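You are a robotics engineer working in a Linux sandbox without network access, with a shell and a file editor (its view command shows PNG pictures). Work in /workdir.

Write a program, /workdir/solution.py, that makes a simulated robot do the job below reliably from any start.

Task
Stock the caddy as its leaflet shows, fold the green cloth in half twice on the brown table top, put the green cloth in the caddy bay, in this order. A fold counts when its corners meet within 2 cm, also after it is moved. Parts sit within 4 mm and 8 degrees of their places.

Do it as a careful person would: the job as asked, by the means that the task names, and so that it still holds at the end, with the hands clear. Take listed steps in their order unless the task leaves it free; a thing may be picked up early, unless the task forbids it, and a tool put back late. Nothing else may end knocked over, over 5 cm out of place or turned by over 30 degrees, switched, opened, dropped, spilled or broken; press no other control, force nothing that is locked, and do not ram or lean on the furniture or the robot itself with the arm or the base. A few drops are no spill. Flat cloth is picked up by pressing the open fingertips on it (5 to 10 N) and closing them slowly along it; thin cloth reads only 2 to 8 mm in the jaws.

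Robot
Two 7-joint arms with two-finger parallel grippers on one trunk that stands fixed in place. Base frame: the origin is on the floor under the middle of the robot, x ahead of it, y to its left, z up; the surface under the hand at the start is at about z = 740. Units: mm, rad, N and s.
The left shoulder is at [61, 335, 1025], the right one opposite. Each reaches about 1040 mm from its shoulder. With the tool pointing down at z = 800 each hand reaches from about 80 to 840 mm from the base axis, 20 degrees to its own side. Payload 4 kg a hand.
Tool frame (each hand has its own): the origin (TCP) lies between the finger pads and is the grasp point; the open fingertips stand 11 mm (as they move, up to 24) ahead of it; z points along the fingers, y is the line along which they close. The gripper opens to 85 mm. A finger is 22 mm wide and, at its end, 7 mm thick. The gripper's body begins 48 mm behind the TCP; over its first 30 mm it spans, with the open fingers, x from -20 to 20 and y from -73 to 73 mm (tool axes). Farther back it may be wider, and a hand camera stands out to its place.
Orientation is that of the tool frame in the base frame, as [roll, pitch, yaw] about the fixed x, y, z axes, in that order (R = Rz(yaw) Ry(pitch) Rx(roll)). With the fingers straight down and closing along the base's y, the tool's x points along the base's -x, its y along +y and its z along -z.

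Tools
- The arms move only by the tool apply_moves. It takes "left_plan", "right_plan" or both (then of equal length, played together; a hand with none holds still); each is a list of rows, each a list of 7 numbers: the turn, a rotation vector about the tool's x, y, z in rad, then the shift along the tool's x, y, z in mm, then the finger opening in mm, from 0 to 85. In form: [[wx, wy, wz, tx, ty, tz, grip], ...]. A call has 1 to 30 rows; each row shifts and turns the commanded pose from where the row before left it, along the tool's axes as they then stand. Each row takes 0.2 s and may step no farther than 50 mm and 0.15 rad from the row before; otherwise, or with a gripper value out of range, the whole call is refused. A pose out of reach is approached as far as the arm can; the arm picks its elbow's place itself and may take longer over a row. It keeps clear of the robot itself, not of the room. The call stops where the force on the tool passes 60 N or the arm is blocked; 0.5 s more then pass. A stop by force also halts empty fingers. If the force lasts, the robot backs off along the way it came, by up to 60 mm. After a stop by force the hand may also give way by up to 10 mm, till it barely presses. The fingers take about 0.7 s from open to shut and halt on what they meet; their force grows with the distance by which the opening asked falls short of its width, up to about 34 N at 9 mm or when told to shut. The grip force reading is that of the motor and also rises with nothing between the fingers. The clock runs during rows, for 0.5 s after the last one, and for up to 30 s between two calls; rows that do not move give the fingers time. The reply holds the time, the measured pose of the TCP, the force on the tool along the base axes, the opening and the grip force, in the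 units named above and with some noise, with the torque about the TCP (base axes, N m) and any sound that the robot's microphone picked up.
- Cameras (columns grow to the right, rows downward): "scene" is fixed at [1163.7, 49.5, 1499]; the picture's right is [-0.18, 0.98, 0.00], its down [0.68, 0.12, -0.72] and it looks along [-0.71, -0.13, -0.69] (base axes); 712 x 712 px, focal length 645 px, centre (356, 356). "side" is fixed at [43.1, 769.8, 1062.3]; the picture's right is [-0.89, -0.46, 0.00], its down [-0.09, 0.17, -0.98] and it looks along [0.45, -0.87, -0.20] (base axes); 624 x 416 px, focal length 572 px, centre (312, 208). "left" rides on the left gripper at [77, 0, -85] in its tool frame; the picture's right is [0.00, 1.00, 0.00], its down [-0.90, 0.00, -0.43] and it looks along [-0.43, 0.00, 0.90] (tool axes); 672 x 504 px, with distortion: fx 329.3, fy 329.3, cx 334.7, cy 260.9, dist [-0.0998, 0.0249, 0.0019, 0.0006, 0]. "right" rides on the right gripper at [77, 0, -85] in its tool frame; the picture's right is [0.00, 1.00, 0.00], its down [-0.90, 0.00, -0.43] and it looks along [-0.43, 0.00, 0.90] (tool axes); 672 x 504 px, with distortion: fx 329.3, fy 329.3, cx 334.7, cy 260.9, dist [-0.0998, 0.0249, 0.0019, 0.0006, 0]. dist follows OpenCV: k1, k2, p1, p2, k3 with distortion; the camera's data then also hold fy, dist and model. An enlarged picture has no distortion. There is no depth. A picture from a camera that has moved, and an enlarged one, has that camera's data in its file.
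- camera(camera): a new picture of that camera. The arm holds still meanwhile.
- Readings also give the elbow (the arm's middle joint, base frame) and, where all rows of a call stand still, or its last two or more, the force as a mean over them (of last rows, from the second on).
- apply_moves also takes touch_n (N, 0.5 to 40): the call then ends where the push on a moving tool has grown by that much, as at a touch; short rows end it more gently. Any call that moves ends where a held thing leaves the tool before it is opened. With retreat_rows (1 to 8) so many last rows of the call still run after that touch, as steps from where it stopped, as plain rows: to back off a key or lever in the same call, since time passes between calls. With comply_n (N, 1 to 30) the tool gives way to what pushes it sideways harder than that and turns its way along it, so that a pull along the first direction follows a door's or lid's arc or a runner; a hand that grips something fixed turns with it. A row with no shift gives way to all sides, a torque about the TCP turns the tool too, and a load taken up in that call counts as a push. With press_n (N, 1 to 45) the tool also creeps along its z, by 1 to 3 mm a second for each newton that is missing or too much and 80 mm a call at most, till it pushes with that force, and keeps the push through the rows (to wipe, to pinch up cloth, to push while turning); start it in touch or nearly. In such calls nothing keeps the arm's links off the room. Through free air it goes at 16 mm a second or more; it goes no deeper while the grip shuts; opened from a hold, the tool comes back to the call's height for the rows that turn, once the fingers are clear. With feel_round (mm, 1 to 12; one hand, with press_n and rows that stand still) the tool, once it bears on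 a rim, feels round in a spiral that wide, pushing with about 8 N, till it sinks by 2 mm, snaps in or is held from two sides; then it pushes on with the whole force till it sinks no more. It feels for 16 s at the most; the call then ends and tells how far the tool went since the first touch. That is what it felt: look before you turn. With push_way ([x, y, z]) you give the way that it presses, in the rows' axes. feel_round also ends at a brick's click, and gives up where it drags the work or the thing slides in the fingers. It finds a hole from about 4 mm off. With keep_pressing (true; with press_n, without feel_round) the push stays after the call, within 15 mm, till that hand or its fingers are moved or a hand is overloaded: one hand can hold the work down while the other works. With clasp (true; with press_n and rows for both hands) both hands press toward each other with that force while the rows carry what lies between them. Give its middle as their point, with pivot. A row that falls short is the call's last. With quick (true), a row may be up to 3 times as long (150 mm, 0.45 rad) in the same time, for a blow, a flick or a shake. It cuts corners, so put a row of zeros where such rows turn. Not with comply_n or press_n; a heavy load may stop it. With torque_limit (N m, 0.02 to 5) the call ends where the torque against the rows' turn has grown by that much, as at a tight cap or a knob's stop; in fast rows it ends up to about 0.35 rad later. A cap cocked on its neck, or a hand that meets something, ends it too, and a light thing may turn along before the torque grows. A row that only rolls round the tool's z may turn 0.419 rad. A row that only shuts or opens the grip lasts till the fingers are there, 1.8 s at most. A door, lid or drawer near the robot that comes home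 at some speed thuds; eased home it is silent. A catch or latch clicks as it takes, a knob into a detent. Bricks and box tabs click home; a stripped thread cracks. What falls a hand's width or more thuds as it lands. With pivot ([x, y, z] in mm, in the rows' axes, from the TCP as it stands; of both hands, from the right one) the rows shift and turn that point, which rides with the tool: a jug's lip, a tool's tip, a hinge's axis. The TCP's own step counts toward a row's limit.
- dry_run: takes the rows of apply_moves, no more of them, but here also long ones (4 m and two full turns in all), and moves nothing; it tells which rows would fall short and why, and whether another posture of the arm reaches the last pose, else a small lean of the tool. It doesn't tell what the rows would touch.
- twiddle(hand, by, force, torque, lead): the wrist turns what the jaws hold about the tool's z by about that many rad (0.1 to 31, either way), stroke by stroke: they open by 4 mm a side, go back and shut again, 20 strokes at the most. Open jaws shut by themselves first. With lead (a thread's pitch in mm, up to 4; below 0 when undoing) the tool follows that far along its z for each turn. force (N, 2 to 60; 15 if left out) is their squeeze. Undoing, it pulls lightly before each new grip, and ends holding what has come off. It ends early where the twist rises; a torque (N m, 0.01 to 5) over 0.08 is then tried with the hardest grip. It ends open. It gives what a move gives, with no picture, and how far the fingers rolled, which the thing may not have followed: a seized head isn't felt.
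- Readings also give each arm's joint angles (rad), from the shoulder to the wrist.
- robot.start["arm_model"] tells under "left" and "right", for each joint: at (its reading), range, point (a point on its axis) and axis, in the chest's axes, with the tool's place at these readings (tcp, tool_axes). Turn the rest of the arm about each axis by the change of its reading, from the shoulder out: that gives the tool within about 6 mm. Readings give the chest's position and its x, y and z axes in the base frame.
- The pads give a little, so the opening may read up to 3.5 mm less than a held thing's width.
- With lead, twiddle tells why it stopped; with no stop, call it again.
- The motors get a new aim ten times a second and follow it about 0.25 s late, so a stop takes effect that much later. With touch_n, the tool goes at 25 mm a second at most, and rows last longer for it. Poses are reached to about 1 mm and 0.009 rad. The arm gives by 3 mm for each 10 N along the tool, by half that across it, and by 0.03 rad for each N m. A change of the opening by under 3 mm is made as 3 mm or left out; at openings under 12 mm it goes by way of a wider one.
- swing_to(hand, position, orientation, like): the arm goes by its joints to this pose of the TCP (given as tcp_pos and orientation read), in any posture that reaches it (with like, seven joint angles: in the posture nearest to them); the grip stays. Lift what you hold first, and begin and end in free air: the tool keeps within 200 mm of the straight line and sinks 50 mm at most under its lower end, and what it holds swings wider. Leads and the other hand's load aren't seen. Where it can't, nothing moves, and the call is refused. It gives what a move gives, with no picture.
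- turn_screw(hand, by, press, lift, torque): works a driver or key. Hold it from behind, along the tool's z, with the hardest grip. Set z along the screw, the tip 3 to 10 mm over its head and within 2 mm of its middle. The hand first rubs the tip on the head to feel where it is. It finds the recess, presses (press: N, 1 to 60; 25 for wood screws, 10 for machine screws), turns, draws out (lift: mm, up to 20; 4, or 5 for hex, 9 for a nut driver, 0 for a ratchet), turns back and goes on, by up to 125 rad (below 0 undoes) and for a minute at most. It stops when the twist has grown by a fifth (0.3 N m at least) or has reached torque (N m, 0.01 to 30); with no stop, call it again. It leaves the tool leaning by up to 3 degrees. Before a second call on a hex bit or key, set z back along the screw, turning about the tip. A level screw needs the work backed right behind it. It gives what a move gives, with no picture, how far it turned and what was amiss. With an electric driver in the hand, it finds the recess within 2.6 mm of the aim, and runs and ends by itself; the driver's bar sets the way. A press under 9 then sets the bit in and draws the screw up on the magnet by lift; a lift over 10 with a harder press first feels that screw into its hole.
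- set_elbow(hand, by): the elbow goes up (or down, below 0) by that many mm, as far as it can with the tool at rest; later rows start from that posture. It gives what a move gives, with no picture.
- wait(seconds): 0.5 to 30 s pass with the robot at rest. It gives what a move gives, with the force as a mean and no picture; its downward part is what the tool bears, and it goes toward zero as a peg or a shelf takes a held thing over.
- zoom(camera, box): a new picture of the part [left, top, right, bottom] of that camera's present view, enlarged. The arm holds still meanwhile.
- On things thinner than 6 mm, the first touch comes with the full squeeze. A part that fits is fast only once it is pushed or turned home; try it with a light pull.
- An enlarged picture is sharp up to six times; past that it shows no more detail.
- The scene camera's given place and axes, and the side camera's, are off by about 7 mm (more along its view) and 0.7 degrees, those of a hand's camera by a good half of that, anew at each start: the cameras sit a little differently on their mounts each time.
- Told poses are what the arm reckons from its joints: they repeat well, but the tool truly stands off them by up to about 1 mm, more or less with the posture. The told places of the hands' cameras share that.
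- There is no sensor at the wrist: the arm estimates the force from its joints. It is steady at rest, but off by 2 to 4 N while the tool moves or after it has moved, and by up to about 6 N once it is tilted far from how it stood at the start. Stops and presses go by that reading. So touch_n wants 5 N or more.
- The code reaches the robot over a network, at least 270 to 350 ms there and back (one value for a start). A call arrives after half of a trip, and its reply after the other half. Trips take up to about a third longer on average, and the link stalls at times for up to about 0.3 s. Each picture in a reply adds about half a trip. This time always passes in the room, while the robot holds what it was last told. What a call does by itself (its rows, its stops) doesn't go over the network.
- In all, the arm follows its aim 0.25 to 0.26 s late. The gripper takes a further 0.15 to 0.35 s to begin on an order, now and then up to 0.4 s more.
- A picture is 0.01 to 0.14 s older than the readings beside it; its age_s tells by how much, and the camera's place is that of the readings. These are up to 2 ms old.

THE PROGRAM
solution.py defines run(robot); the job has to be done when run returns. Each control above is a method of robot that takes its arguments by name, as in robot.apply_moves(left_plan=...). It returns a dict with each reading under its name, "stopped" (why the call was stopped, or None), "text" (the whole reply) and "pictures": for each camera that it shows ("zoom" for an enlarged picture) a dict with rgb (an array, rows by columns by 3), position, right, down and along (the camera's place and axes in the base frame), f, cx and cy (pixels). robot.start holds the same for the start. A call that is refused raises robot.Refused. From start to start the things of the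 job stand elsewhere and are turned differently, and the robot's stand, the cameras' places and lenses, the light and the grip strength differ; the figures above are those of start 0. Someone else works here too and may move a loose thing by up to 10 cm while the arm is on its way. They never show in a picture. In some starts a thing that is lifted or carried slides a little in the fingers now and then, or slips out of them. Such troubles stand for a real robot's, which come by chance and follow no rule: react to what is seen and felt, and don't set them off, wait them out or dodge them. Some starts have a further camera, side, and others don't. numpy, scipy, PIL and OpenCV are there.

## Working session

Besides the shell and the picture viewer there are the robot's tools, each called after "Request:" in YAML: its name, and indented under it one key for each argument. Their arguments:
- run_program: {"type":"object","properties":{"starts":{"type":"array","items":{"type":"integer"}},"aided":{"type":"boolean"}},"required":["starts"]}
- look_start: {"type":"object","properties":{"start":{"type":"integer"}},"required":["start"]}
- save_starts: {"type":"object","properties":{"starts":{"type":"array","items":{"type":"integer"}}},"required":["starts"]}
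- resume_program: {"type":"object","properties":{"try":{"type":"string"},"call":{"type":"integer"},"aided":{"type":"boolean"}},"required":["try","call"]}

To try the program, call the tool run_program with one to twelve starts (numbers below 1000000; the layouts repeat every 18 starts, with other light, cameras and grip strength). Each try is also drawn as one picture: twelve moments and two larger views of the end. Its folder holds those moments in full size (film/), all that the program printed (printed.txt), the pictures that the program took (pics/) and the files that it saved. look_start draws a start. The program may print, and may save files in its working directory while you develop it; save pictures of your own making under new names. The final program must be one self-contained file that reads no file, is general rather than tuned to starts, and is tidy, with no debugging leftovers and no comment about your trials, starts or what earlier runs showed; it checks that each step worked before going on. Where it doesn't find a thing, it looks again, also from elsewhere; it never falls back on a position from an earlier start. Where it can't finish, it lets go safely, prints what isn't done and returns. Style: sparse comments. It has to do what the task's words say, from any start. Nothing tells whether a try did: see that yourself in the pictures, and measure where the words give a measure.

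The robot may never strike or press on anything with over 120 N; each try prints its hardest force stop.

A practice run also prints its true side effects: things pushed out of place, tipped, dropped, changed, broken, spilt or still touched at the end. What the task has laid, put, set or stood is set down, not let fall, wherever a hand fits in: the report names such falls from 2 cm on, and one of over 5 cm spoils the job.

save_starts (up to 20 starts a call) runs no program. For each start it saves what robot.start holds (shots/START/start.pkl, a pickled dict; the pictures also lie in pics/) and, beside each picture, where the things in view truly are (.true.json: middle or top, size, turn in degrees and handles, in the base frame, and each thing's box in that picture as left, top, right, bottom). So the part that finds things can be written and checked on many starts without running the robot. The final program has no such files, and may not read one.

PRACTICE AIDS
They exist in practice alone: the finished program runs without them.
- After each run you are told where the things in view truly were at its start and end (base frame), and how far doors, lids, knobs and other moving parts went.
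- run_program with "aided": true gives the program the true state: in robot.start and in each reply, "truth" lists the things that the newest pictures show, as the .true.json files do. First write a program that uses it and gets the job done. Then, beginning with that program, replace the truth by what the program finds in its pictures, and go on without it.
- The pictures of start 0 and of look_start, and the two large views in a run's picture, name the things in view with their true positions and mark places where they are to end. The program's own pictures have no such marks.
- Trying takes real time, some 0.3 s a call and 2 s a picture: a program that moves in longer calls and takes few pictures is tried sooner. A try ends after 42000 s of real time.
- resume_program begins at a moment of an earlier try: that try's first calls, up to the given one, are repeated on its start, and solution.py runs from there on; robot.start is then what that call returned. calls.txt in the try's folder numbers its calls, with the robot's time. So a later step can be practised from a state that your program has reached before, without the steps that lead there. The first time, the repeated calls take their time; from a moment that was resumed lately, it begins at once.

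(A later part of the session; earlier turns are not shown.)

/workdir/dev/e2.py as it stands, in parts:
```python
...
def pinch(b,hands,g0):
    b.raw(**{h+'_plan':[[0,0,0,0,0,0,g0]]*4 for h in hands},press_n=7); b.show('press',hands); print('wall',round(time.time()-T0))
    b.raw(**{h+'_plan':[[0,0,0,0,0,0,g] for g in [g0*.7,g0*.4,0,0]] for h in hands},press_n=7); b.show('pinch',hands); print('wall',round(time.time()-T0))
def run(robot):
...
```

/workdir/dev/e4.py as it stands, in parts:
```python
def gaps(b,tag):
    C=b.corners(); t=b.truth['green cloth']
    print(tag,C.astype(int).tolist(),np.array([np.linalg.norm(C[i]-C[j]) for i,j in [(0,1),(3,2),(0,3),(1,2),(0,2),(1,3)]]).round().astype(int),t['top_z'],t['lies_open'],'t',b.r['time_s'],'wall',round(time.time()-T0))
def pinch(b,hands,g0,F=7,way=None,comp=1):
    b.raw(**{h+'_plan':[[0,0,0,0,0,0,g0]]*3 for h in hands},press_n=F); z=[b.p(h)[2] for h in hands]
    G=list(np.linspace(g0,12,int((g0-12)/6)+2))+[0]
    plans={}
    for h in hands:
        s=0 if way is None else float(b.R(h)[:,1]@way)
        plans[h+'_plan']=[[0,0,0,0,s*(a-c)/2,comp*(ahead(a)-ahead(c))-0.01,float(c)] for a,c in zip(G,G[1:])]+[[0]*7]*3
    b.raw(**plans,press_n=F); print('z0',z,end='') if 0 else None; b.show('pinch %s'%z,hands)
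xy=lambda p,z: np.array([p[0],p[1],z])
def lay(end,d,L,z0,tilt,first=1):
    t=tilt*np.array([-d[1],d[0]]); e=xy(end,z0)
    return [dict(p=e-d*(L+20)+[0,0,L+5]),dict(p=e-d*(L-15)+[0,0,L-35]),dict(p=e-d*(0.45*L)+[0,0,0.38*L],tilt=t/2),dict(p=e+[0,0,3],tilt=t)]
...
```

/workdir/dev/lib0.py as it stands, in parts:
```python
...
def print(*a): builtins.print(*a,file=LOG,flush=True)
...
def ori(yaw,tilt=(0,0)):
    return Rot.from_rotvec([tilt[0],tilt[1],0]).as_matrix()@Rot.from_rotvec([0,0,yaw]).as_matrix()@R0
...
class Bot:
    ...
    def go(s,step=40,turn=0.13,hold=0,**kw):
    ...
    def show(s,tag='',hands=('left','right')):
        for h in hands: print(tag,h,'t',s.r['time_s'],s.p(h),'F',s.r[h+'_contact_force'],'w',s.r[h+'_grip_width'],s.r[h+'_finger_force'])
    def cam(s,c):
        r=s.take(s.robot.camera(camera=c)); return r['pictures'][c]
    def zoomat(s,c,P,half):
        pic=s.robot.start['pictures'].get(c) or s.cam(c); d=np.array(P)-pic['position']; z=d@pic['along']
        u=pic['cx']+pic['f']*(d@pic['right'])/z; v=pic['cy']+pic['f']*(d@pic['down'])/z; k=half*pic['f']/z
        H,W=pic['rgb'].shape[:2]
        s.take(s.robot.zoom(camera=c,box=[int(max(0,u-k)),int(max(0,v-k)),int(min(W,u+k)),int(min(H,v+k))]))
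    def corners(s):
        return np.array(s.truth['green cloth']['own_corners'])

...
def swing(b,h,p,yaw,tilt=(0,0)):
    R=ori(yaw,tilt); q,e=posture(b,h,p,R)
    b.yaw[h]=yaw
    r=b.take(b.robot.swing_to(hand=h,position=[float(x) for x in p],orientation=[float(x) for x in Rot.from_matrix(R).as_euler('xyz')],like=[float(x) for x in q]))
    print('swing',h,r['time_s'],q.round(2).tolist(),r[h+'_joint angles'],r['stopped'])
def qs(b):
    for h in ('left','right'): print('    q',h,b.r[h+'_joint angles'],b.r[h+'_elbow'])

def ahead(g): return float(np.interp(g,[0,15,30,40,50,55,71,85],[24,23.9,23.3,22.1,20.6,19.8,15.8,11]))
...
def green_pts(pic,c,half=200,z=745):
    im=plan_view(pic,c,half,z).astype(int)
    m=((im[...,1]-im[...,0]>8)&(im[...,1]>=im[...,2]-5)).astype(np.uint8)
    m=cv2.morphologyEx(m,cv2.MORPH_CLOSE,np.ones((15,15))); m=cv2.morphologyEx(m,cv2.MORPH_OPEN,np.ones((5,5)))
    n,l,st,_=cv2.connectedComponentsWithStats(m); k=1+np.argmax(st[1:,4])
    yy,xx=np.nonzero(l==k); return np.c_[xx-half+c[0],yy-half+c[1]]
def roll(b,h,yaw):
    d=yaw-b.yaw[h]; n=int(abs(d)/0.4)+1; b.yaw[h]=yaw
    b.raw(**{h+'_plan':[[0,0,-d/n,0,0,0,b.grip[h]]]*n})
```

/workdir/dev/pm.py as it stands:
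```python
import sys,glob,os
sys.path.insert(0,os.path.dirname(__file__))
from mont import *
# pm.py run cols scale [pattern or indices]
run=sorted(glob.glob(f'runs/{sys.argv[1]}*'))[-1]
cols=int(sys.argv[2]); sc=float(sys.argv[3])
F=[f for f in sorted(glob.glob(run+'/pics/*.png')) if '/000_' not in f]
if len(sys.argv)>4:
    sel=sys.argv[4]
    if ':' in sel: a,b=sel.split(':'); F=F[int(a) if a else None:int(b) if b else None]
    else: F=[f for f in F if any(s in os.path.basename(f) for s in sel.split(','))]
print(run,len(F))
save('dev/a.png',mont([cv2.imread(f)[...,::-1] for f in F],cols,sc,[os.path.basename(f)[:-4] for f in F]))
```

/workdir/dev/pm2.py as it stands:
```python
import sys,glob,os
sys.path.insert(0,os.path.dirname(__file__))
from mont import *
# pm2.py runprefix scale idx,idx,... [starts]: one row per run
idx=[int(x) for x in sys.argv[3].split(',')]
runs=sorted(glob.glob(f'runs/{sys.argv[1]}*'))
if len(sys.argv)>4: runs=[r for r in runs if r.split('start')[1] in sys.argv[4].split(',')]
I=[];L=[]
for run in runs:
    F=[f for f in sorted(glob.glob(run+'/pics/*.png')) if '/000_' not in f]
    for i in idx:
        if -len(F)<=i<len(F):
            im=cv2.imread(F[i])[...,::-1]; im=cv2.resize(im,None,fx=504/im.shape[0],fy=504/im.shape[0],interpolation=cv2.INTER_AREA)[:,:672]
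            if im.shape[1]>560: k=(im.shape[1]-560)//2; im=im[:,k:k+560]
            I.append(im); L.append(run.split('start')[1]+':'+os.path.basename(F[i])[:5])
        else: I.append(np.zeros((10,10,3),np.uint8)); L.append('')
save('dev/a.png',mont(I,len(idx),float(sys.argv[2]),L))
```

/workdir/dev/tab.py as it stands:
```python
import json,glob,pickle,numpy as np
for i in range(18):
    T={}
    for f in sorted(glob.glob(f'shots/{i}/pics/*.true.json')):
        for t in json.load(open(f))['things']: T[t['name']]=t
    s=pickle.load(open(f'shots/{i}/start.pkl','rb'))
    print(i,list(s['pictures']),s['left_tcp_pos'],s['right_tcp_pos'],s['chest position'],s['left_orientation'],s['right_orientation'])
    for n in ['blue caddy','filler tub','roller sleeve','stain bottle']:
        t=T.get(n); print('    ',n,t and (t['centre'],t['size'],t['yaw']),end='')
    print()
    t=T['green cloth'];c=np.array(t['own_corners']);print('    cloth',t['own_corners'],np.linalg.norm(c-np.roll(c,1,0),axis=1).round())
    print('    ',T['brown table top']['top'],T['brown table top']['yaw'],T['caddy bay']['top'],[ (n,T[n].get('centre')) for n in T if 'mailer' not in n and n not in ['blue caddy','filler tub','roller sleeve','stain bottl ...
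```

View /workdir/dev/a.png

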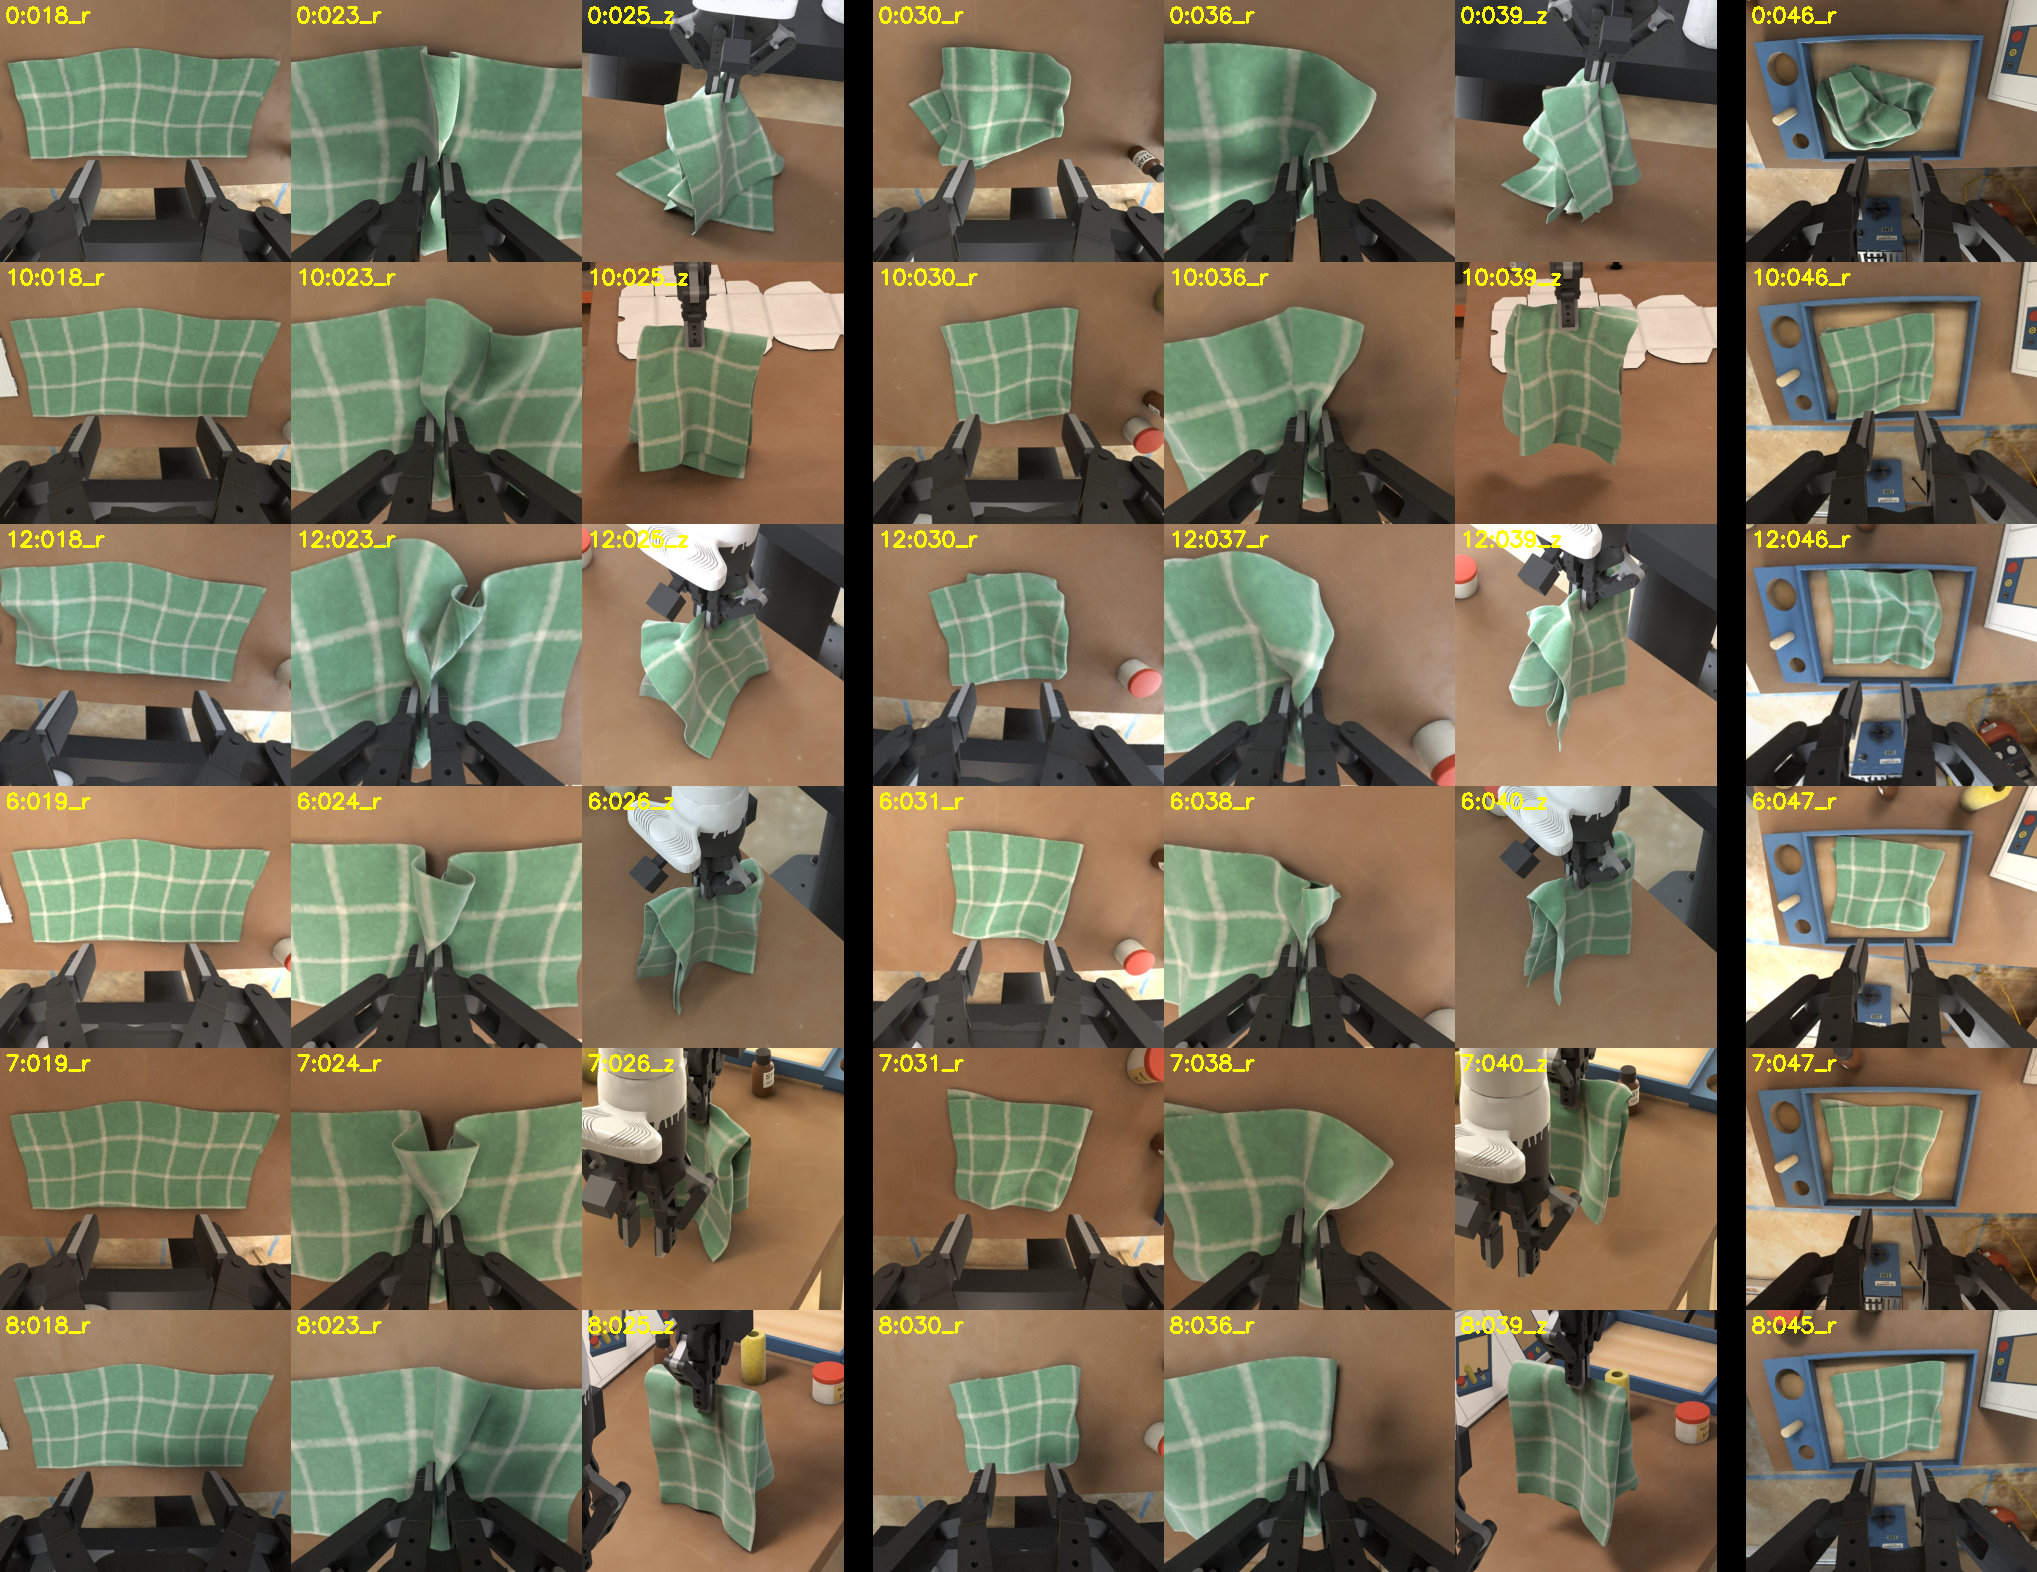

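```bash
cd /workdir
python3 - <<'E'
s=open('/workdir/dev/e4.py').read()
a=s.index("def lay("); 
s=s[:a]+'''def lay(end,d,L,z0,tilt,drag=0):
    t=tilt*np.array([-d[1],d[0]]); e=xy(end,z0)
    return [dict(p=e-d*(L+drag+20)+[0,0,L+18]),dict(p=e-d*(L+drag-10)+[0,0,L-8]),dict(p=e-d*(L+0.45*drag-40)+[0,0,L-45]),dict(p=e-d*(0.45*L+0.1*drag)+[0,0,0.38*L],tilt=t/2),dict(p=e+[0,0,3],tilt=t)]
VAR={376:(70,0,0,50,30,1,0),534:(70,25,0,50,30,1,20),453:(70,40,0,70,70,0,0),440:(85,25,0,70,70,0,20),450:(70,0,1,50,30,1,0),498:(70,0,2,70,70,0,15)}
def run(robot):
    global T0; T0=time.time()
    b=Bot(robot)
    g1,off,two,g2,inset,asym,off2=VAR[round(b.p('left')[0])]; print('VAR',g1,off,two,g2,inset,asym,off2)
    g0=45
    C=b.corners(); bay=b.truth['caddy bay']; cad=b.truth['blue caddy']; edge=b.truth['brown table top']['top'][0]-340
    Mr,Ml=(C[0]+C[1])/2,(C[3]+C[2])/2
    u=(Ml-Mr)/np.linalg.norm(Ml-Mr); a=np.arctan2(u[1],u[0])-np.pi/2; n=np.array([u[1],-u[0],0])
    P={'left':Ml-35*u,'right':Mr+35*u}
    H=list(P)
    roll(b,'left',1.5*np.pi); roll(b,'right',0.5*np.pi if b.r['right_joint angles'][6]<0 else -1.5*np.pi)
    swing(b,'left',xy(P['left'],1000),a+1.5*np.pi); swing(b,'right',xy(P['right']-[0,80,0],1000),a+.5*np.pi)
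    b.go(**{h:[dict(p=xy(P[h],800),g=g0),dict(z=766)] for h in P})
    pinch(b,H,g0)
    Z=764
    b.go(**{h:dict(p=xy(P[h],Z+160)) for h in P},step=25)
    M=(Ml+Mr)/2; M2=np.array([edge+125,M[1],0]); X=np.array([1.,0,0]); Y=np.array([0,1.,0]); w=np.linalg.norm(P['left']-P['right'])/2
    b.go(**{h:[dict(d,yaw=b.yaw[h]-a) for d in lay(M2-70*X+s*w*Y,-X,130,Z,0.25,80)] for h,s in (('left',1),('right',-1))},step=20)
    b.go(**{h:dict(g=25) for h in P})
    b.go(**{h:[dict(d=-12*X+[0,0,35]),dict(d=[0,0,100],tilt=(0,0))] for h in P},step=35)
    gaps(b,'fold1')
    C=b.corners(); u=C[2]+C[3]-C[0]-C[1]; u/=np.linalg.norm(u); n=np.array([u[1],-u[0],0]); M=C.mean(0)-72*n; a=np.arctan2(u[1],u[0])-np.pi/2
    L=182-g1/2
    end=M-(L-40)*u
    if not two:
        G=M+off*n
        b.go(right=dict(p=[450,-250,980],yaw=np.pi),left=dict(p=xy(G,900),g=g1,yaw=a+np.pi))
        b.cam('left')
        b.go(left=dict(p=xy(G,746+ahead(g1))))
        pinch(b,['left'],g1,7)
        b.cam('left')
        b.go(left=dict(p=xy(G,Z+L+40)),step=25); gaps(b,'lifted')
        b.zoomat('scene',M+[0,0,100],150)
        b.go(left=lay(end+off*n,-u,L+10,Z+2,0.25,130),step=20); b.show('laid',['left'])
        b.go(left=dict(g=30))
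        b.go(left=[dict(d=-12*u+[0,0,35]),dict(d=[0,0,100],tilt=(0,0)),dict(p=[400,480,1000])],step=35)
    else:
        sep=50 if two==1 else 42
        G={'left':M+(sep+5)*n,'right':M-(sep-5)*n}; lean={'left':0.38*u[:2],'right':-0.26*u[:2]}; sg={'left':1,'right':-1}
        b.go(left=dict(p=xy(G['left']+[0,150,0],900),g=g1,yaw=a+np.pi,tilt=lean['left']),right=dict(p=xy(G['right']-[0,100,0],900),g=g1,yaw=a+2*np.pi))
        b.cam('left')
        b.go(**{h:[dict(p=xy(G[h]+sg[h]*10*n,820),tilt=lean[h]),dict(p=xy(G[h],749+ahead(g1)))] for h in G}); qs(b)
        pinch(b,H,g1,7)
        b.cam('left')
        G={h:b.p(h) for h in G}
        b.go(**{h:dict(p=xy(G[h],Z+L+40)) for h in G},step=25); gaps(b,'lifted'); qs(b)
        b.zoomat('scene',M+[0,0,100],150)
        b.go(**{h:[dict(d,tilt=lean[h]+d.get('tilt',0)) for d in lay(end+G[h]-M,-u,L,Z+4,0.2,70)] for h in G},step=20); b.show('laid'); qs(b)
        b.go(**{h:dict(g=30) for h in G})
        b.go(**{h:[dict(d=-12*u+[0,0,35]+sg[h]*10*n),dict(d=[0,0,100]+sg[h]*20*n)] for h in G},step=35)
        b.go(left=dict(p=[400,480,1000],tilt=(0,0)))
    b.go(right=dict(p=xy(end+60*u,900),tilt=(0,0),g=g2,yaw=np.pi+a))
    pic=b.cam('right'); gaps(b,'fold2')
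    Q=green_pts(pic,end+60*u); su=Q@u[:2]; sn=Q@n[:2]; mid=np.median(sn)+off2; e=np.percentile(su[abs(sn-mid)<15],0.5)
    print('crease',e-end@u,'len',np.percentile(su,99.5)-e,'wid',np.ptp(sn))
    G=u*(e+inset-g2/2)+n*mid
    b.go(right=[dict(p=xy(G,800)),dict(p=xy(G,750+ahead(g2)))])
    pinch(b,['right'],g2,7,u*asym)
    b.cam('right'); gaps(b,'regrasp')
    L=182-inset+5
    p=b.p('right'); d=np.array(bay['top'])-cad['centre']; d[2]=0; d/=np.linalg.norm(d)
    b.go(right=[dict(p=xy(p+0.3*L*u,Z+0.6*L)),dict(p=xy(p+0.7*L*u,Z+L+70))],step=25); gaps(b,'lifted')
    b.zoomat('scene',b.p('right')-[0,0,100],150)
    end=xy(bay['top'],0)+d*(L-72)+off2*np.array([-d[1],d[0],0]); yaw=np.arctan2(d[1],d[0])%np.pi; yaw=(yaw+np.pi/2)%np.pi-np.pi/2+(1.5*np.pi if d[0]>0 else 0.5*np.pi)
    b.go(right=dict(p=xy(end-d*(L+10),Z+L+70),yaw=yaw),step=30,turn=0.1)
    b.go(right=[dict(p=xy(end-d*(L+30),Z+L+15))]+lay(end,d,L,Z+12,0.0,15)[1:],step=20); b.show('laid',['right'])
    b.go(right=dict(g=30))
    b.go(right=[dict(d=[0,0,35]),dict(p=xy(bay['top'],950))],step=35)
    b.cam('right'); gaps(b,'bay'); print(bay['top'])
'''
s=s.replace("b.show('pinch %s'%z,hands)","b.show('pinch',hands)")
open('/workdir/dev/e5.py','w').write(s)
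E
cat dev/lib0.py dev/e5.py > solution.py; python3 -m py_compile solution.py
```

```text
(no output)
```

Request:
run_program:
  starts: [6,12,10,0,8,7]
  aided: true

```text
start 6: the program ran to its end; ended at 107 s after 35 calls; force stops 0; side effects: none; picture: runs/008_start6/film.png
truly, at the start (base frame, mm): blue caddy middle [521.0, -358.0, 773.0], turned -84.0 degrees; filler tub middle [379.0, -185.0, 761.0], turned -3.0 degrees; roller sleeve middle [668.0, -193.0, 778.0], turned 33.0 degrees; stain bottle middle [540.0, -196.0, 773.0], turned -97.0 degrees; green cloth middle [527.0, 93.0, 741.0], its own corners [[371.0, -101.0, 741.0], [676.0, -91.0, 741.0], [672.0, 273.0, 741.0], [368.0, 263.0, 741.0]], 100% lying open; brown table top top [680.0, 175.0, 740.0], turned -90.0 degrees; caddy bay top [556.0, -354.0, 746.0], turned -84.0 degrees; white mailer right inner wall middle [490.0, 337.0, 741.0], turned to 0.0 degrees (shut 90.0, open 0.0); white mailer right wall top middle [490.0, 369.0, 741.0], turned to 0.0 degrees (shut 90.0, open 0.0)
truly, at the end (base frame, mm): blue caddy middle [521.0, -358.0, 773.0], turned -84.0 degrees; filler tub middle [379.0, -185.0, 761.0], turned -3.0 degrees; roller sleeve middle [668.0, -193.0, 778.0], turned 33.0 degrees; stain bottle middle [540.0, -196.0, 773.0], turned -97.0 degrees; green cloth middle [590.0, -356.0, 753.0], its own corners [[491.0, -299.0, 748.0], [505.0, -314.0, 747.0], [487.0, -292.0, 752.0], [488.0, -298.0, 750.0]], 28% lying open; brown table top top [680.0, 175.0, 740.0], turned -90.0 degrees; caddy bay top [556.0, -354.0, 746.0], turned -84.0 degrees; white mailer front wall middle [404.0, 520.0, 741.0], turned to -0.0 degrees (shut 90.0, open 0.0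); white mailer right front ear middle [405.0, 410.0, 741.0], turned to -0.0 degrees (shut 90.0, open 0.0); white mailer middle [490.0, 520.0, 741.0], turned -90.0 degrees; white mailer right outer wall middle [490.0, 402.0, 741.0], turned to -0.0 degrees (shut 90.0, open 0.0); white mailer right wall top middle [490.0, 369.0, 741.0], turned to -0.0 degrees (shut 90.0, open 0.0); white mailer left front ear middle [405.0, 630.0, 741.0], turned to -0.0 degrees (shut 90.0, open 0.0); white mailer right inner wall middle [490.0, 337.0, 741.0], turned to 0.0 degrees (shut 90.0, open 0.0); white mailer back wall middle [576.0, 520.0, 741.0], turned to -0.0 degrees (shut 90.0, open 0.0); white mailer left outer wall middle [490.0, 638.0, 741.0], turned to -0.0 degrees (shut 90.0, open 0.0)
truly, parts that move: white mailer right inner wall turns from 90 (shut) to 0 (open) degrees: 0 at the start, 0 to 0 on the way, 0 at the end; white mailer right wall top turns from 90 (shut) to 0 (open) degrees: 0 at the start, 0 to 0 on the way, -0 at the end; white mailer right outer wall turns from 90 (shut) to 0 (open) degrees: -0 at the start, -0 to -0 on the way, -0 at the end; white mailer right back ear turns from 90 (shut) to 0 (open) degrees: 0 at the start, 0 to 0 on the way, -0 at the end; white mailer right front ear turns from 90 (shut) to 0 (open) degrees: -0 at the start, -0 to -0 on the way, -0 at the end; white mailer right lid wing turns from 90 (shut) to 0 (open) degrees: 0 at the start, 0 to 0 on the way, 0 at the end; white mailer back wall turns from 90 (shut) to 0 (open) degrees: -0 at the start, -0 to -0 on the way, -0 at the end; white mailer front wall turns from 90 (shut) to 0 (open) degrees: 0 at the start, 0 to 0 on the way, -0 at the end

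start 12: the program ran to its end; ended at 102 s after 36 calls; force stops 0; side effects: none; picture: runs/008_start12/film.png
truly, at the start (base frame, mm): blue caddy middle [587.0, -319.0, 773.0], turned -94.0 degrees; filler tub middle [425.0, -130.0, 761.0], turned 13.0 degrees; roller sleeve middle [685.0, -116.0, 778.0], turned 152.0 degrees; stain bottle middle [605.0, -159.0, 773.0], turned -123.0 degrees; green cloth middle [539.0, 150.0, 741.0], its own corners [[426.0, -71.0, 741.0], [722.0, 0.0, 741.0], [646.0, 356.0, 741.0], [349.0, 286.0, 741.0]], 100% lying open; brown table top top [680.0, 225.0, 740.0], turned -90.0 degrees; caddy bay top [622.0, -321.0, 746.0], turned -94.0 degrees; white mailer right inner wall middle [490.0, 387.0, 741.0], turned to 0.0 degrees (shut 90.0, open 0.0); white mailer right wall top middle [490.0, 419.0, 741.0], turned to 0.0 degrees (shut 90.0, open 0.0); leaflet middle [903.0, -122.0, 873.0], turned -94.0 degrees
truly, at the end (base frame, mm): blue caddy middle [587.0, -319.0, 773.0], turned -94.0 degrees; filler tub middle [425.0, -130.0, 761.0], turned 13.0 degrees; roller sleeve middle [685.0, -116.0, 778.0], turned 152.0 degrees; stain bottle middle [605.0, -159.0, 773.0], turned -123.0 degrees; green cloth middle [661.0, -319.0, 754.0], its own corners [[617.0, -227.0, 771.0], [579.0, -243.0, 748.0], [578.0, -249.0, 762.0], [586.0, -252.0, 758.0]], 28% lying open; brown table top top [680.0, 225.0, 740.0], turned -90.0 degrees; caddy bay top [622.0, -321.0, 746.0], turned -94.0 degrees; white mailer right front ear middle [405.0, 460.0, 741.0], turned to -0.0 degrees (shut 90.0, open 0.0); white mailer front wall middle [404.0, 570.0, 741.0], turned to 0.0 degrees (shut 90.0, open 0.0); white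 mailer right outer wall middle [490.0, 452.0, 741.0], turned to -0.0 degrees (shut 90.0, open 0.0); white mailer right wall top middle [490.0, 419.0, 741.0], turned to 0.0 degrees (shut 90.0, open 0.0); white mailer middle [490.0, 570.0, 741.0], turned -90.0 degrees; white mailer right inner wall middle [490.0, 387.0, 741.0], turned to 0.0 degrees (shut 90.0, open 0.0); white mailer right back ear middle [574.0, 460.0, 741.0], turned to 0.0 degrees (shut 90.0, open 0.0); white mailer back wall middle [576.0, 570.0, 741.0], turned to -0.0 degrees (shut 90.0, open 0.0); white mailer left front ear middle [405.0, 680.0, 741.0], turned to -0.0 degrees (shut 90.0, open 0.0)
truly, parts that move: white mailer right inner wall turns from 90 (shut) to 0 (open) degrees: 0 at the start, 0 to 0 on the way, 0 at the end; white mailer right wall top turns from 90 (shut) to 0 (open) degrees: 0 at the start, 0 to 0 on the way, 0 at the end; white mailer right outer wall turns from 90 (shut) to 0 (open) degrees: -0 at the start, -0 to -0 on the way, -0 at the end; white mailer right back ear turns from 90 (shut) to 0 (open) degrees: 0 at the start, 0 to 0 on the way, 0 at the end; white mailer right front ear turns from 90 (shut) to 0 (open) degrees: -0 at the start, -0 to -0 on the way, -0 at the end; white mailer right lid wing turns from 90 (shut) to 0 (open) degrees: 0 at the start, 0 to 0 on the way, 0 at the end; white mailer back wall turns from 90 (shut) to 0 (open) degrees: -0 at the start, -0 to -0 on the way, -0 at the end; white mailer front wall turns from 90 (shut) to 0 (open) degrees: 0 at the start, 0 to 0 on the way, 0 at the end

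start 10: the program ran to its end; ended at 107 s after 36 calls; force stops 0; side effects: none; picture: runs/008_start10/film.png
truly, at the start (base frame, mm): blue caddy middle [553.0, -318.0, 773.0], turned -89.0 degrees; filler tub middle [372.0, -129.0, 761.0], turned 5.0 degrees; roller sleeve middle [582.0, -113.0, 778.0], turned -75.0 degrees; stain bottle middle [433.0, -138.0, 773.0], turned -106.0 degrees; green cloth middle [544.0, 156.0, 741.0], its own corners [[371.0, -24.0, 741.0], [676.0, -41.0, 741.0], [705.0, 323.0, 741.0], [400.0, 340.0, 741.0]], 100% lying open; brown table top top [680.0, 225.0, 740.0], turned -90.0 degrees; caddy bay top [588.0, -318.0, 746.0], turned -89.0 degrees
truly, at the end (base frame, mm): blue caddy middle [553.0, -318.0, 773.0], turned -89.0 degrees; filler tub middle [372.0, -129.0, 761.0], turned 5.0 degrees; roller sleeve middle [582.0, -113.0, 778.0], turned -75.0 degrees; stain bottle middle [433.0, -138.0, 773.0], turned -106.0 degrees; green cloth middle [587.0, -330.0, 756.0], its own corners [[485.0, -262.0, 747.0], [513.0, -294.0, 747.0], [512.0, -280.0, 753.0], [519.0, -299.0, 751.0]], 23% lying open; brown table top top [680.0, 225.0, 740.0], turned -90.0 degrees; caddy bay top [588.0, -318.0, 746.0], turned -89.0 degrees; white mailer right front ear middle [405.0, 460.0, 741.0], turned to -0.0 degrees (shut 90.0, open 0.0); white mailer front wall middle [404.0, 570.0, 741.0], turned to -0.0 degrees (shut 90.0, open 0.0); white mailer right outer wall middle [490.0, 452.0, 741.0], turned to -0.0 degrees (shut 90.0, open 0.0); white mailer right wall top middle [490.0, 419.0, 741.0], turned to 0.0 degrees (shut 90.0, open 0.0); white mailer middle [490.0, 570.0, 741.0], turned -90.0 degrees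; white mailer right inner wall middle [490.0, 387.0, 741.0], turned to 0.0 degrees (shut 90.0, open 0.0); white mailer right back ear middle [574.0, 460.0, 741.0], turned to -0.0 degrees (shut 90.0, open 0.0); white mailer back wall middle [576.0, 570.0, 741.0], turned to -0.0 degrees (shut 90.0, open 0.0); white mailer left front ear middle [405.0, 680.0, 741.0], turned to -0.0 degrees (shut 90.0, open 0.0)
truly, parts that move: white mailer right inner wall turns from 90 (shut) to 0 (open) degrees: 0 at the start, 0 to 0 on the way, 0 at the end; white mailer right wall top turns from 90 (shut) to 0 (open) degrees: 0 at the start, 0 to 0 on the way, 0 at the end; white mailer right back ear turns from 90 (shut) to 0 (open) degrees: 0 at the start, 0 to 0 on the way, -0 at the end; white mailer right outer wall turns from 90 (shut) to 0 (open) degrees: -0 at the start, -0 to -0 on the way, -0 at the end; white mailer right lid wing turns from 90 (shut) to 0 (open) degrees: 0 at the start, 0 to 0 on the way, 0 at the end; white mailer right front ear turns from 90 (shut) to 0 (open) degrees: -0 at the start, -0 to -0 on the way, -0 at the end; white mailer back wall turns from 90 (shut) to 0 (open) degrees: -0 at the start, -0 to -0 on the way, -0 at the end; white mailer lid turns from 90 (shut) to 0 (open) degrees: -0 at the start, -0 to -0 on the way, -0 at the end

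start 0: the program ran to its end; ended at 106 s after 35 calls; force stops 0; side effects: none; picture: runs/008_start0/film.png
truly, at the start (base frame, mm): blue caddy middle [570.0, -308.0, 773.0], turned -90.0 degrees; filler tub middle [717.0, -26.0, 761.0], turned 116.0 degrees; roller sleeve middle [703.0, -115.0, 778.0], turned -26.0 degrees; stain bottle middle [401.0, -156.0, 773.0], turned 150.0 degrees; green cloth middle [547.0, 122.0, 741.0], its own corners [[386.0, -67.0, 741.0], [691.0, -67.0, 741.0], [699.0, 298.0, 741.0], [394.0, 298.0, 741.0]], 100% lying open; brown table top top [680.0, 225.0, 740.0], turned -90.0 degrees; caddy bay top [605.0, -308.0, 746.0], turned -90.0 degrees; white mailer right inner wall middle [490.0, 387.0, 741.0], turned to 0.0 degrees (shut 90.0, open 0.0); white mailer right wall top middle [490.0, 419.0, 741.0], turned to 0.0 degrees (shut 90.0, open 0.0); white mailer right outer wall middle [490.0, 452.0, 741.0], turned to -0.0 degrees (shut 90.0, open 0.0); white mailer right front ear middle [405.0, 460.0, 741.0], turned to -0.0 degrees (shut 90.0, open 0.0)
truly, at the end (base frame, mm): blue caddy middle [570.0, -308.0, 773.0], turned -90.0 degrees; filler tub middle [717.0, -26.0, 761.0], turned 116.0 degrees; roller sleeve middle [703.0, -115.0, 778.0], turned -26.0 degrees; stain bottle middle [401.0, -156.0, 773.0], turned 150.0 degrees; green cloth middle [608.0, -302.0, 754.0], its own corners [[516.0, -216.0, 767.0], [543.0, -218.0, 748.0], [524.0, -243.0, 752.0], [517.0, -253.0, 750.0]], 27% lying open; brown table top top [680.0, 225.0, 740.0], turned -90.0 degrees; caddy bay top [605.0, -308.0, 746.0], turned -90.0 degrees; white mailer right front ear middle [405.0, 460.0, 741.0], turned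 to -0.0 degrees (shut 90.0, open 0.0); white mailer right outer wall middle [490.0, 452.0, 741.0], turned to -0.0 degrees (shut 90.0, open 0.0); white mailer right wall top middle [490.0, 419.0, 741.0], turned to 0.0 degrees (shut 90.0, open 0.0); white mailer right inner wall middle [490.0, 387.0, 741.0], turned to 0.0 degrees (shut 90.0, open 0.0); white mailer right back ear middle [574.0, 460.0, 741.0], turned to 0.0 degrees (shut 90.0, open 0.0); leaflet middle [870.0, -93.0, 873.0], turned -91.0 degrees
truly, parts that move: white mailer right inner wall turns from 90 (shut) to 0 (open) degrees: 0 at the start, 0 to 0 on the way, 0 at the end; white mailer right wall top turns from 90 (shut) to 0 (open) degrees: 0 at the start, 0 to 0 on the way, 0 at the end; white mailer right outer wall turns from 90 (shut) to 0 (open) degrees: -0 at the start, -0 to -0 on the way, -0 at the end; white mailer right front ear turns from 90 (shut) to 0 (open) degrees: -0 at the start, -0 to -0 on the way, -0 at the end; white mailer right back ear turns from 90 (shut) to 0 (open) degrees: 0 at the start, 0 to 0 on the way, 0 at the end; white mailer right lid wing turns from 90 (shut) to 0 (open) degrees: 0 at the start, 0 to 0 on the way, 0 at the end; white mailer back wall turns from 90 (shut) to 0 (open) degrees: -0 at the start, -0 to -0 on the way, -0 at the end; white mailer lid turns from 90 (shut) to 0 (open) degrees: -0 at the start, -0 to -0 on the way, -0 at the end

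start 8: the program ran to its end; ended at 112 s after 37 calls; force stops 0; side effects: none; picture: runs/008_start8/film.png
truly, at the start (base frame, mm): blue caddy middle [556.0, -333.0, 773.0], turned -90.0 degrees; filler tub middle [455.0, -171.0, 761.0], turned -71.0 degrees; roller sleeve middle [569.0, -161.0, 778.0], turned -18.0 degrees; stain bottle middle [690.0, -115.0, 773.0], turned -45.0 degrees; green cloth middle [534.0, 130.0, 741.0], its own corners [[397.0, -77.0, 741.0], [700.0, -40.0, 741.0], [664.0, 323.0, 741.0], [361.0, 286.0, 741.0]], 100% lying open; brown table top top [680.0, 225.0, 740.0], turned -90.0 degrees; caddy bay top [591.0, -334.0, 746.0], turned -90.0 degrees; white mailer right inner wall middle [490.0, 387.0, 741.0], turned to 0.0 degrees (shut 90.0, open 0.0)
truly, at the end (base frame, mm): blue caddy middle [556.0, -333.0, 773.0], turned -90.0 degrees; filler tub middle [455.0, -171.0, 761.0], turned -71.0 degrees; roller sleeve middle [569.0, -161.0, 778.0], turned -18.0 degrees; stain bottle middle [690.0, -115.0, 773.0], turned -45.0 degrees; green cloth middle [620.0, -338.0, 751.0], its own corners [[521.0, -274.0, 748.0], [532.0, -282.0, 747.0], [540.0, -248.0, 749.0], [532.0, -273.0, 751.0]], 29% lying open; brown table top top [680.0, 225.0, 740.0], turned -90.0 degrees; caddy bay top [591.0, -334.0, 746.0], turned -90.0 degrees; white mailer right front ear middle [405.0, 460.0, 741.0], turned to -0.0 degrees (shut 90.0, open 0.0); white mailer front wall middle [404.0, 570.0, 741.0], turned to 0.0 degrees (shut 90.0, open 0.0); white mailer right outer wall middle [490.0, 452.0, 741.0], turned to -0.0 degrees (shut 90.0, open 0.0); white mailer right wall top middle [490.0, 419.0, 741.0], turned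 to 0.0 degrees (shut 90.0, open 0.0); white mailer middle [490.0, 570.0, 741.0], turned -90.0 degrees; white mailer right inner wall middle [490.0, 387.0, 741.0], turned to 0.0 degrees (shut 90.0, open 0.0); white mailer right back ear middle [575.0, 460.0, 741.0], turned to 0.0 degrees (shut 90.0, open 0.0); white mailer back wall middle [576.0, 570.0, 741.0], turned to -0.0 degrees (shut 90.0, open 0.0); white mailer left front ear middle [405.0, 680.0, 741.0], turned to -0.0 degrees (shut 90.0, open 0.0)
truly, parts that move: white mailer right inner wall turns from 90 (shut) to 0 (open) degrees: 0 at the start, 0 to 0 on the way, 0 at the end; white mailer right wall top turns from 90 (shut) to 0 (open) degrees: 0 at the start, 0 to 0 on the way, 0 at the end; white mailer right outer wall turns from 90 (shut) to 0 (open) degrees: -0 at the start, -0 to -0 on the way, -0 at the end; white mailer right back ear turns from 90 (shut) to 0 (open) degrees: 0 at the start, 0 to 0 on the way, 0 at the end; white mailer right front ear turns from 90 (shut) to 0 (open) degrees: -0 at the start, -0 to -0 on the way, -0 at the end; white mailer right lid wing turns from 90 (shut) to 0 (open) degrees: 0 at the start, 0 to 0 on the way, 0 at the end; white mailer back wall turns from 90 (shut) to 0 (open) degrees: -0 at the start, -0 to -0 on the way, -0 at the end; white mailer front wall turns from 90 (shut) to 0 (open) degrees: 0 at the start, 0 to 0 on the way, 0 at the end

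start 7: the program ran to its end; ended at 120 s after 37 calls; force stops 0; side effects: none; picture: runs/008_start7/film.png
truly, at the start (base frame, mm): blue caddy middle [538.0, -224.0, 773.0], turned -89.0 degrees; filler tub middle [614.0, -35.0, 761.0], turned -85.0 degrees; roller sleeve middle [734.0, -25.0, 778.0], turned 23.0 degrees; stain bottle middle [514.0, -86.0, 773.0], turned -84.0 degrees; green cloth middle [544.0, 197.0, 741.0], its own corners [[389.0, 3.0, 741.0], [694.0, 13.0, 741.0], [690.0, 377.0, 741.0], [386.0, 368.0, 741.0]], 100% lying open; brown table top top [680.0, 325.0, 740.0], turned -90.0 degrees; caddy bay top [573.0, -223.0, 746.0], turned -89.0 degrees; white mailer right inner wall middle [490.0, 487.0, 741.0], turned to 0.0 degrees (shut 90.0, open 0.0); white mailer right wall top middle [490.0, 519.0, 741.0], turned to 0.0 degrees (shut 90.0, open 0.0); white mailer right outer wall middle [490.0, 552.0, 741.0], turned to -0.0 degrees (shut 90.0, open 0.0); leaflet middle [873.0, 107.0, 873.0], turned -91.0 degrees; white mailer right back ear middle [574.0, 560.0, 741.0], turned to 0.0 degrees (shut 90.0, open 0.0); white mailer right front ear middle [405.0, 560.0, 741.0], turned to -0.0 degrees (shut 90.0, open 0.0)
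truly, at the end (base frame, mm): blue caddy middle [538.0, -224.0, 773.0], turned -89.0 degrees; filler tub middle [614.0, -35.0, 761.0], turned -85.0 degrees; roller sleeve middle [734.0, -25.0, 778.0], turned 23.0 degrees; stain bottle middle [514.0, -86.0, 773.0], turned -84.0 degrees; green cloth middle [527.0, -187.0, 768.0], its own corners [[453.0, -126.0, 771.0], [524.0, -183.0, 747.0], [483.0, -82.0, 747.0], [476.0, -100.0, 750.0]], 25% lying open; brown table top top [680.0, 325.0, 740.0], turned -90.0 degrees; caddy bay top [573.0, -223.0, 746.0], turned -89.0 degrees; white mailer right front ear middle [405.0, 560.0, 741.0], turned to -0.0 degrees (shut 90.0, open 0.0); white mailer right inner wall middle [490.0, 487.0, 741.0], turned to 0.0 degrees (shut 90.0, open 0.0); white mailer right wall top middle [490.0, 519.0, 741.0], turned to 0.0 degrees (shut 90.0, open 0.0); white mailer right outer wall middle [490.0, 552.0, 741.0], turned to -0.0 degrees (shut 90.0, open 0.0); white mailer front wall middle [404.0, 670.0, 741.0], turned to 0.0 degrees (shut 90.0, open 0.0); white mailer right back ear middle [574.0, 560.0, 741.0], turned to 0.0 degrees (shut 90.0, open 0.0); white mailer middle [490.0, 670.0, 741.0], turned -90.0 degrees; white mailer back wall middle [576.0, 670.0, 741.0], turned to -0.0 degrees (shut 90.0, open 0.0); white mailer right lid wing middle [661.0, 572.0, 741.0], turned to 0.0 degrees (shut 90.0, open 0.0)
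truly, parts that move: white mailer right inner wall turns from 90 (shut) to 0 (open) degrees: 0 at the start, 0 to 0 on the way, 0 at the end; white mailer right wall top turns from 90 (shut) to 0 (open) degrees: 0 at the start, 0 to 0 on the way, 0 at the end; white mailer right outer wall turns from 90 (shut) to 0 (open) degrees: -0 at the start, -0 to -0 on the way, -0 at the end; white mailer right back ear turns from 90 (shut) to 0 (open) degrees: 0 at the start, 0 to 0 on the way, 0 at the end; white mailer right front ear turns from 90 (shut) to 0 (open) degrees: -0 at the start, -0 to -0 on the way, -0 at the end; white mailer right lid wing turns from 90 (shut) to 0 (open) degrees: 0 at the start, 0 to 0 on the way, 0 at the end; white mailer back wall turns from 90 (shut) to 0 (open) degrees: -0 at the start, -0 to -0 on the way, -0 at the end; white mailer front wall turns from 90 (shut) to 0 (open) degrees: 0 at the start, 0 to 0 on the way, 0 at the end
```

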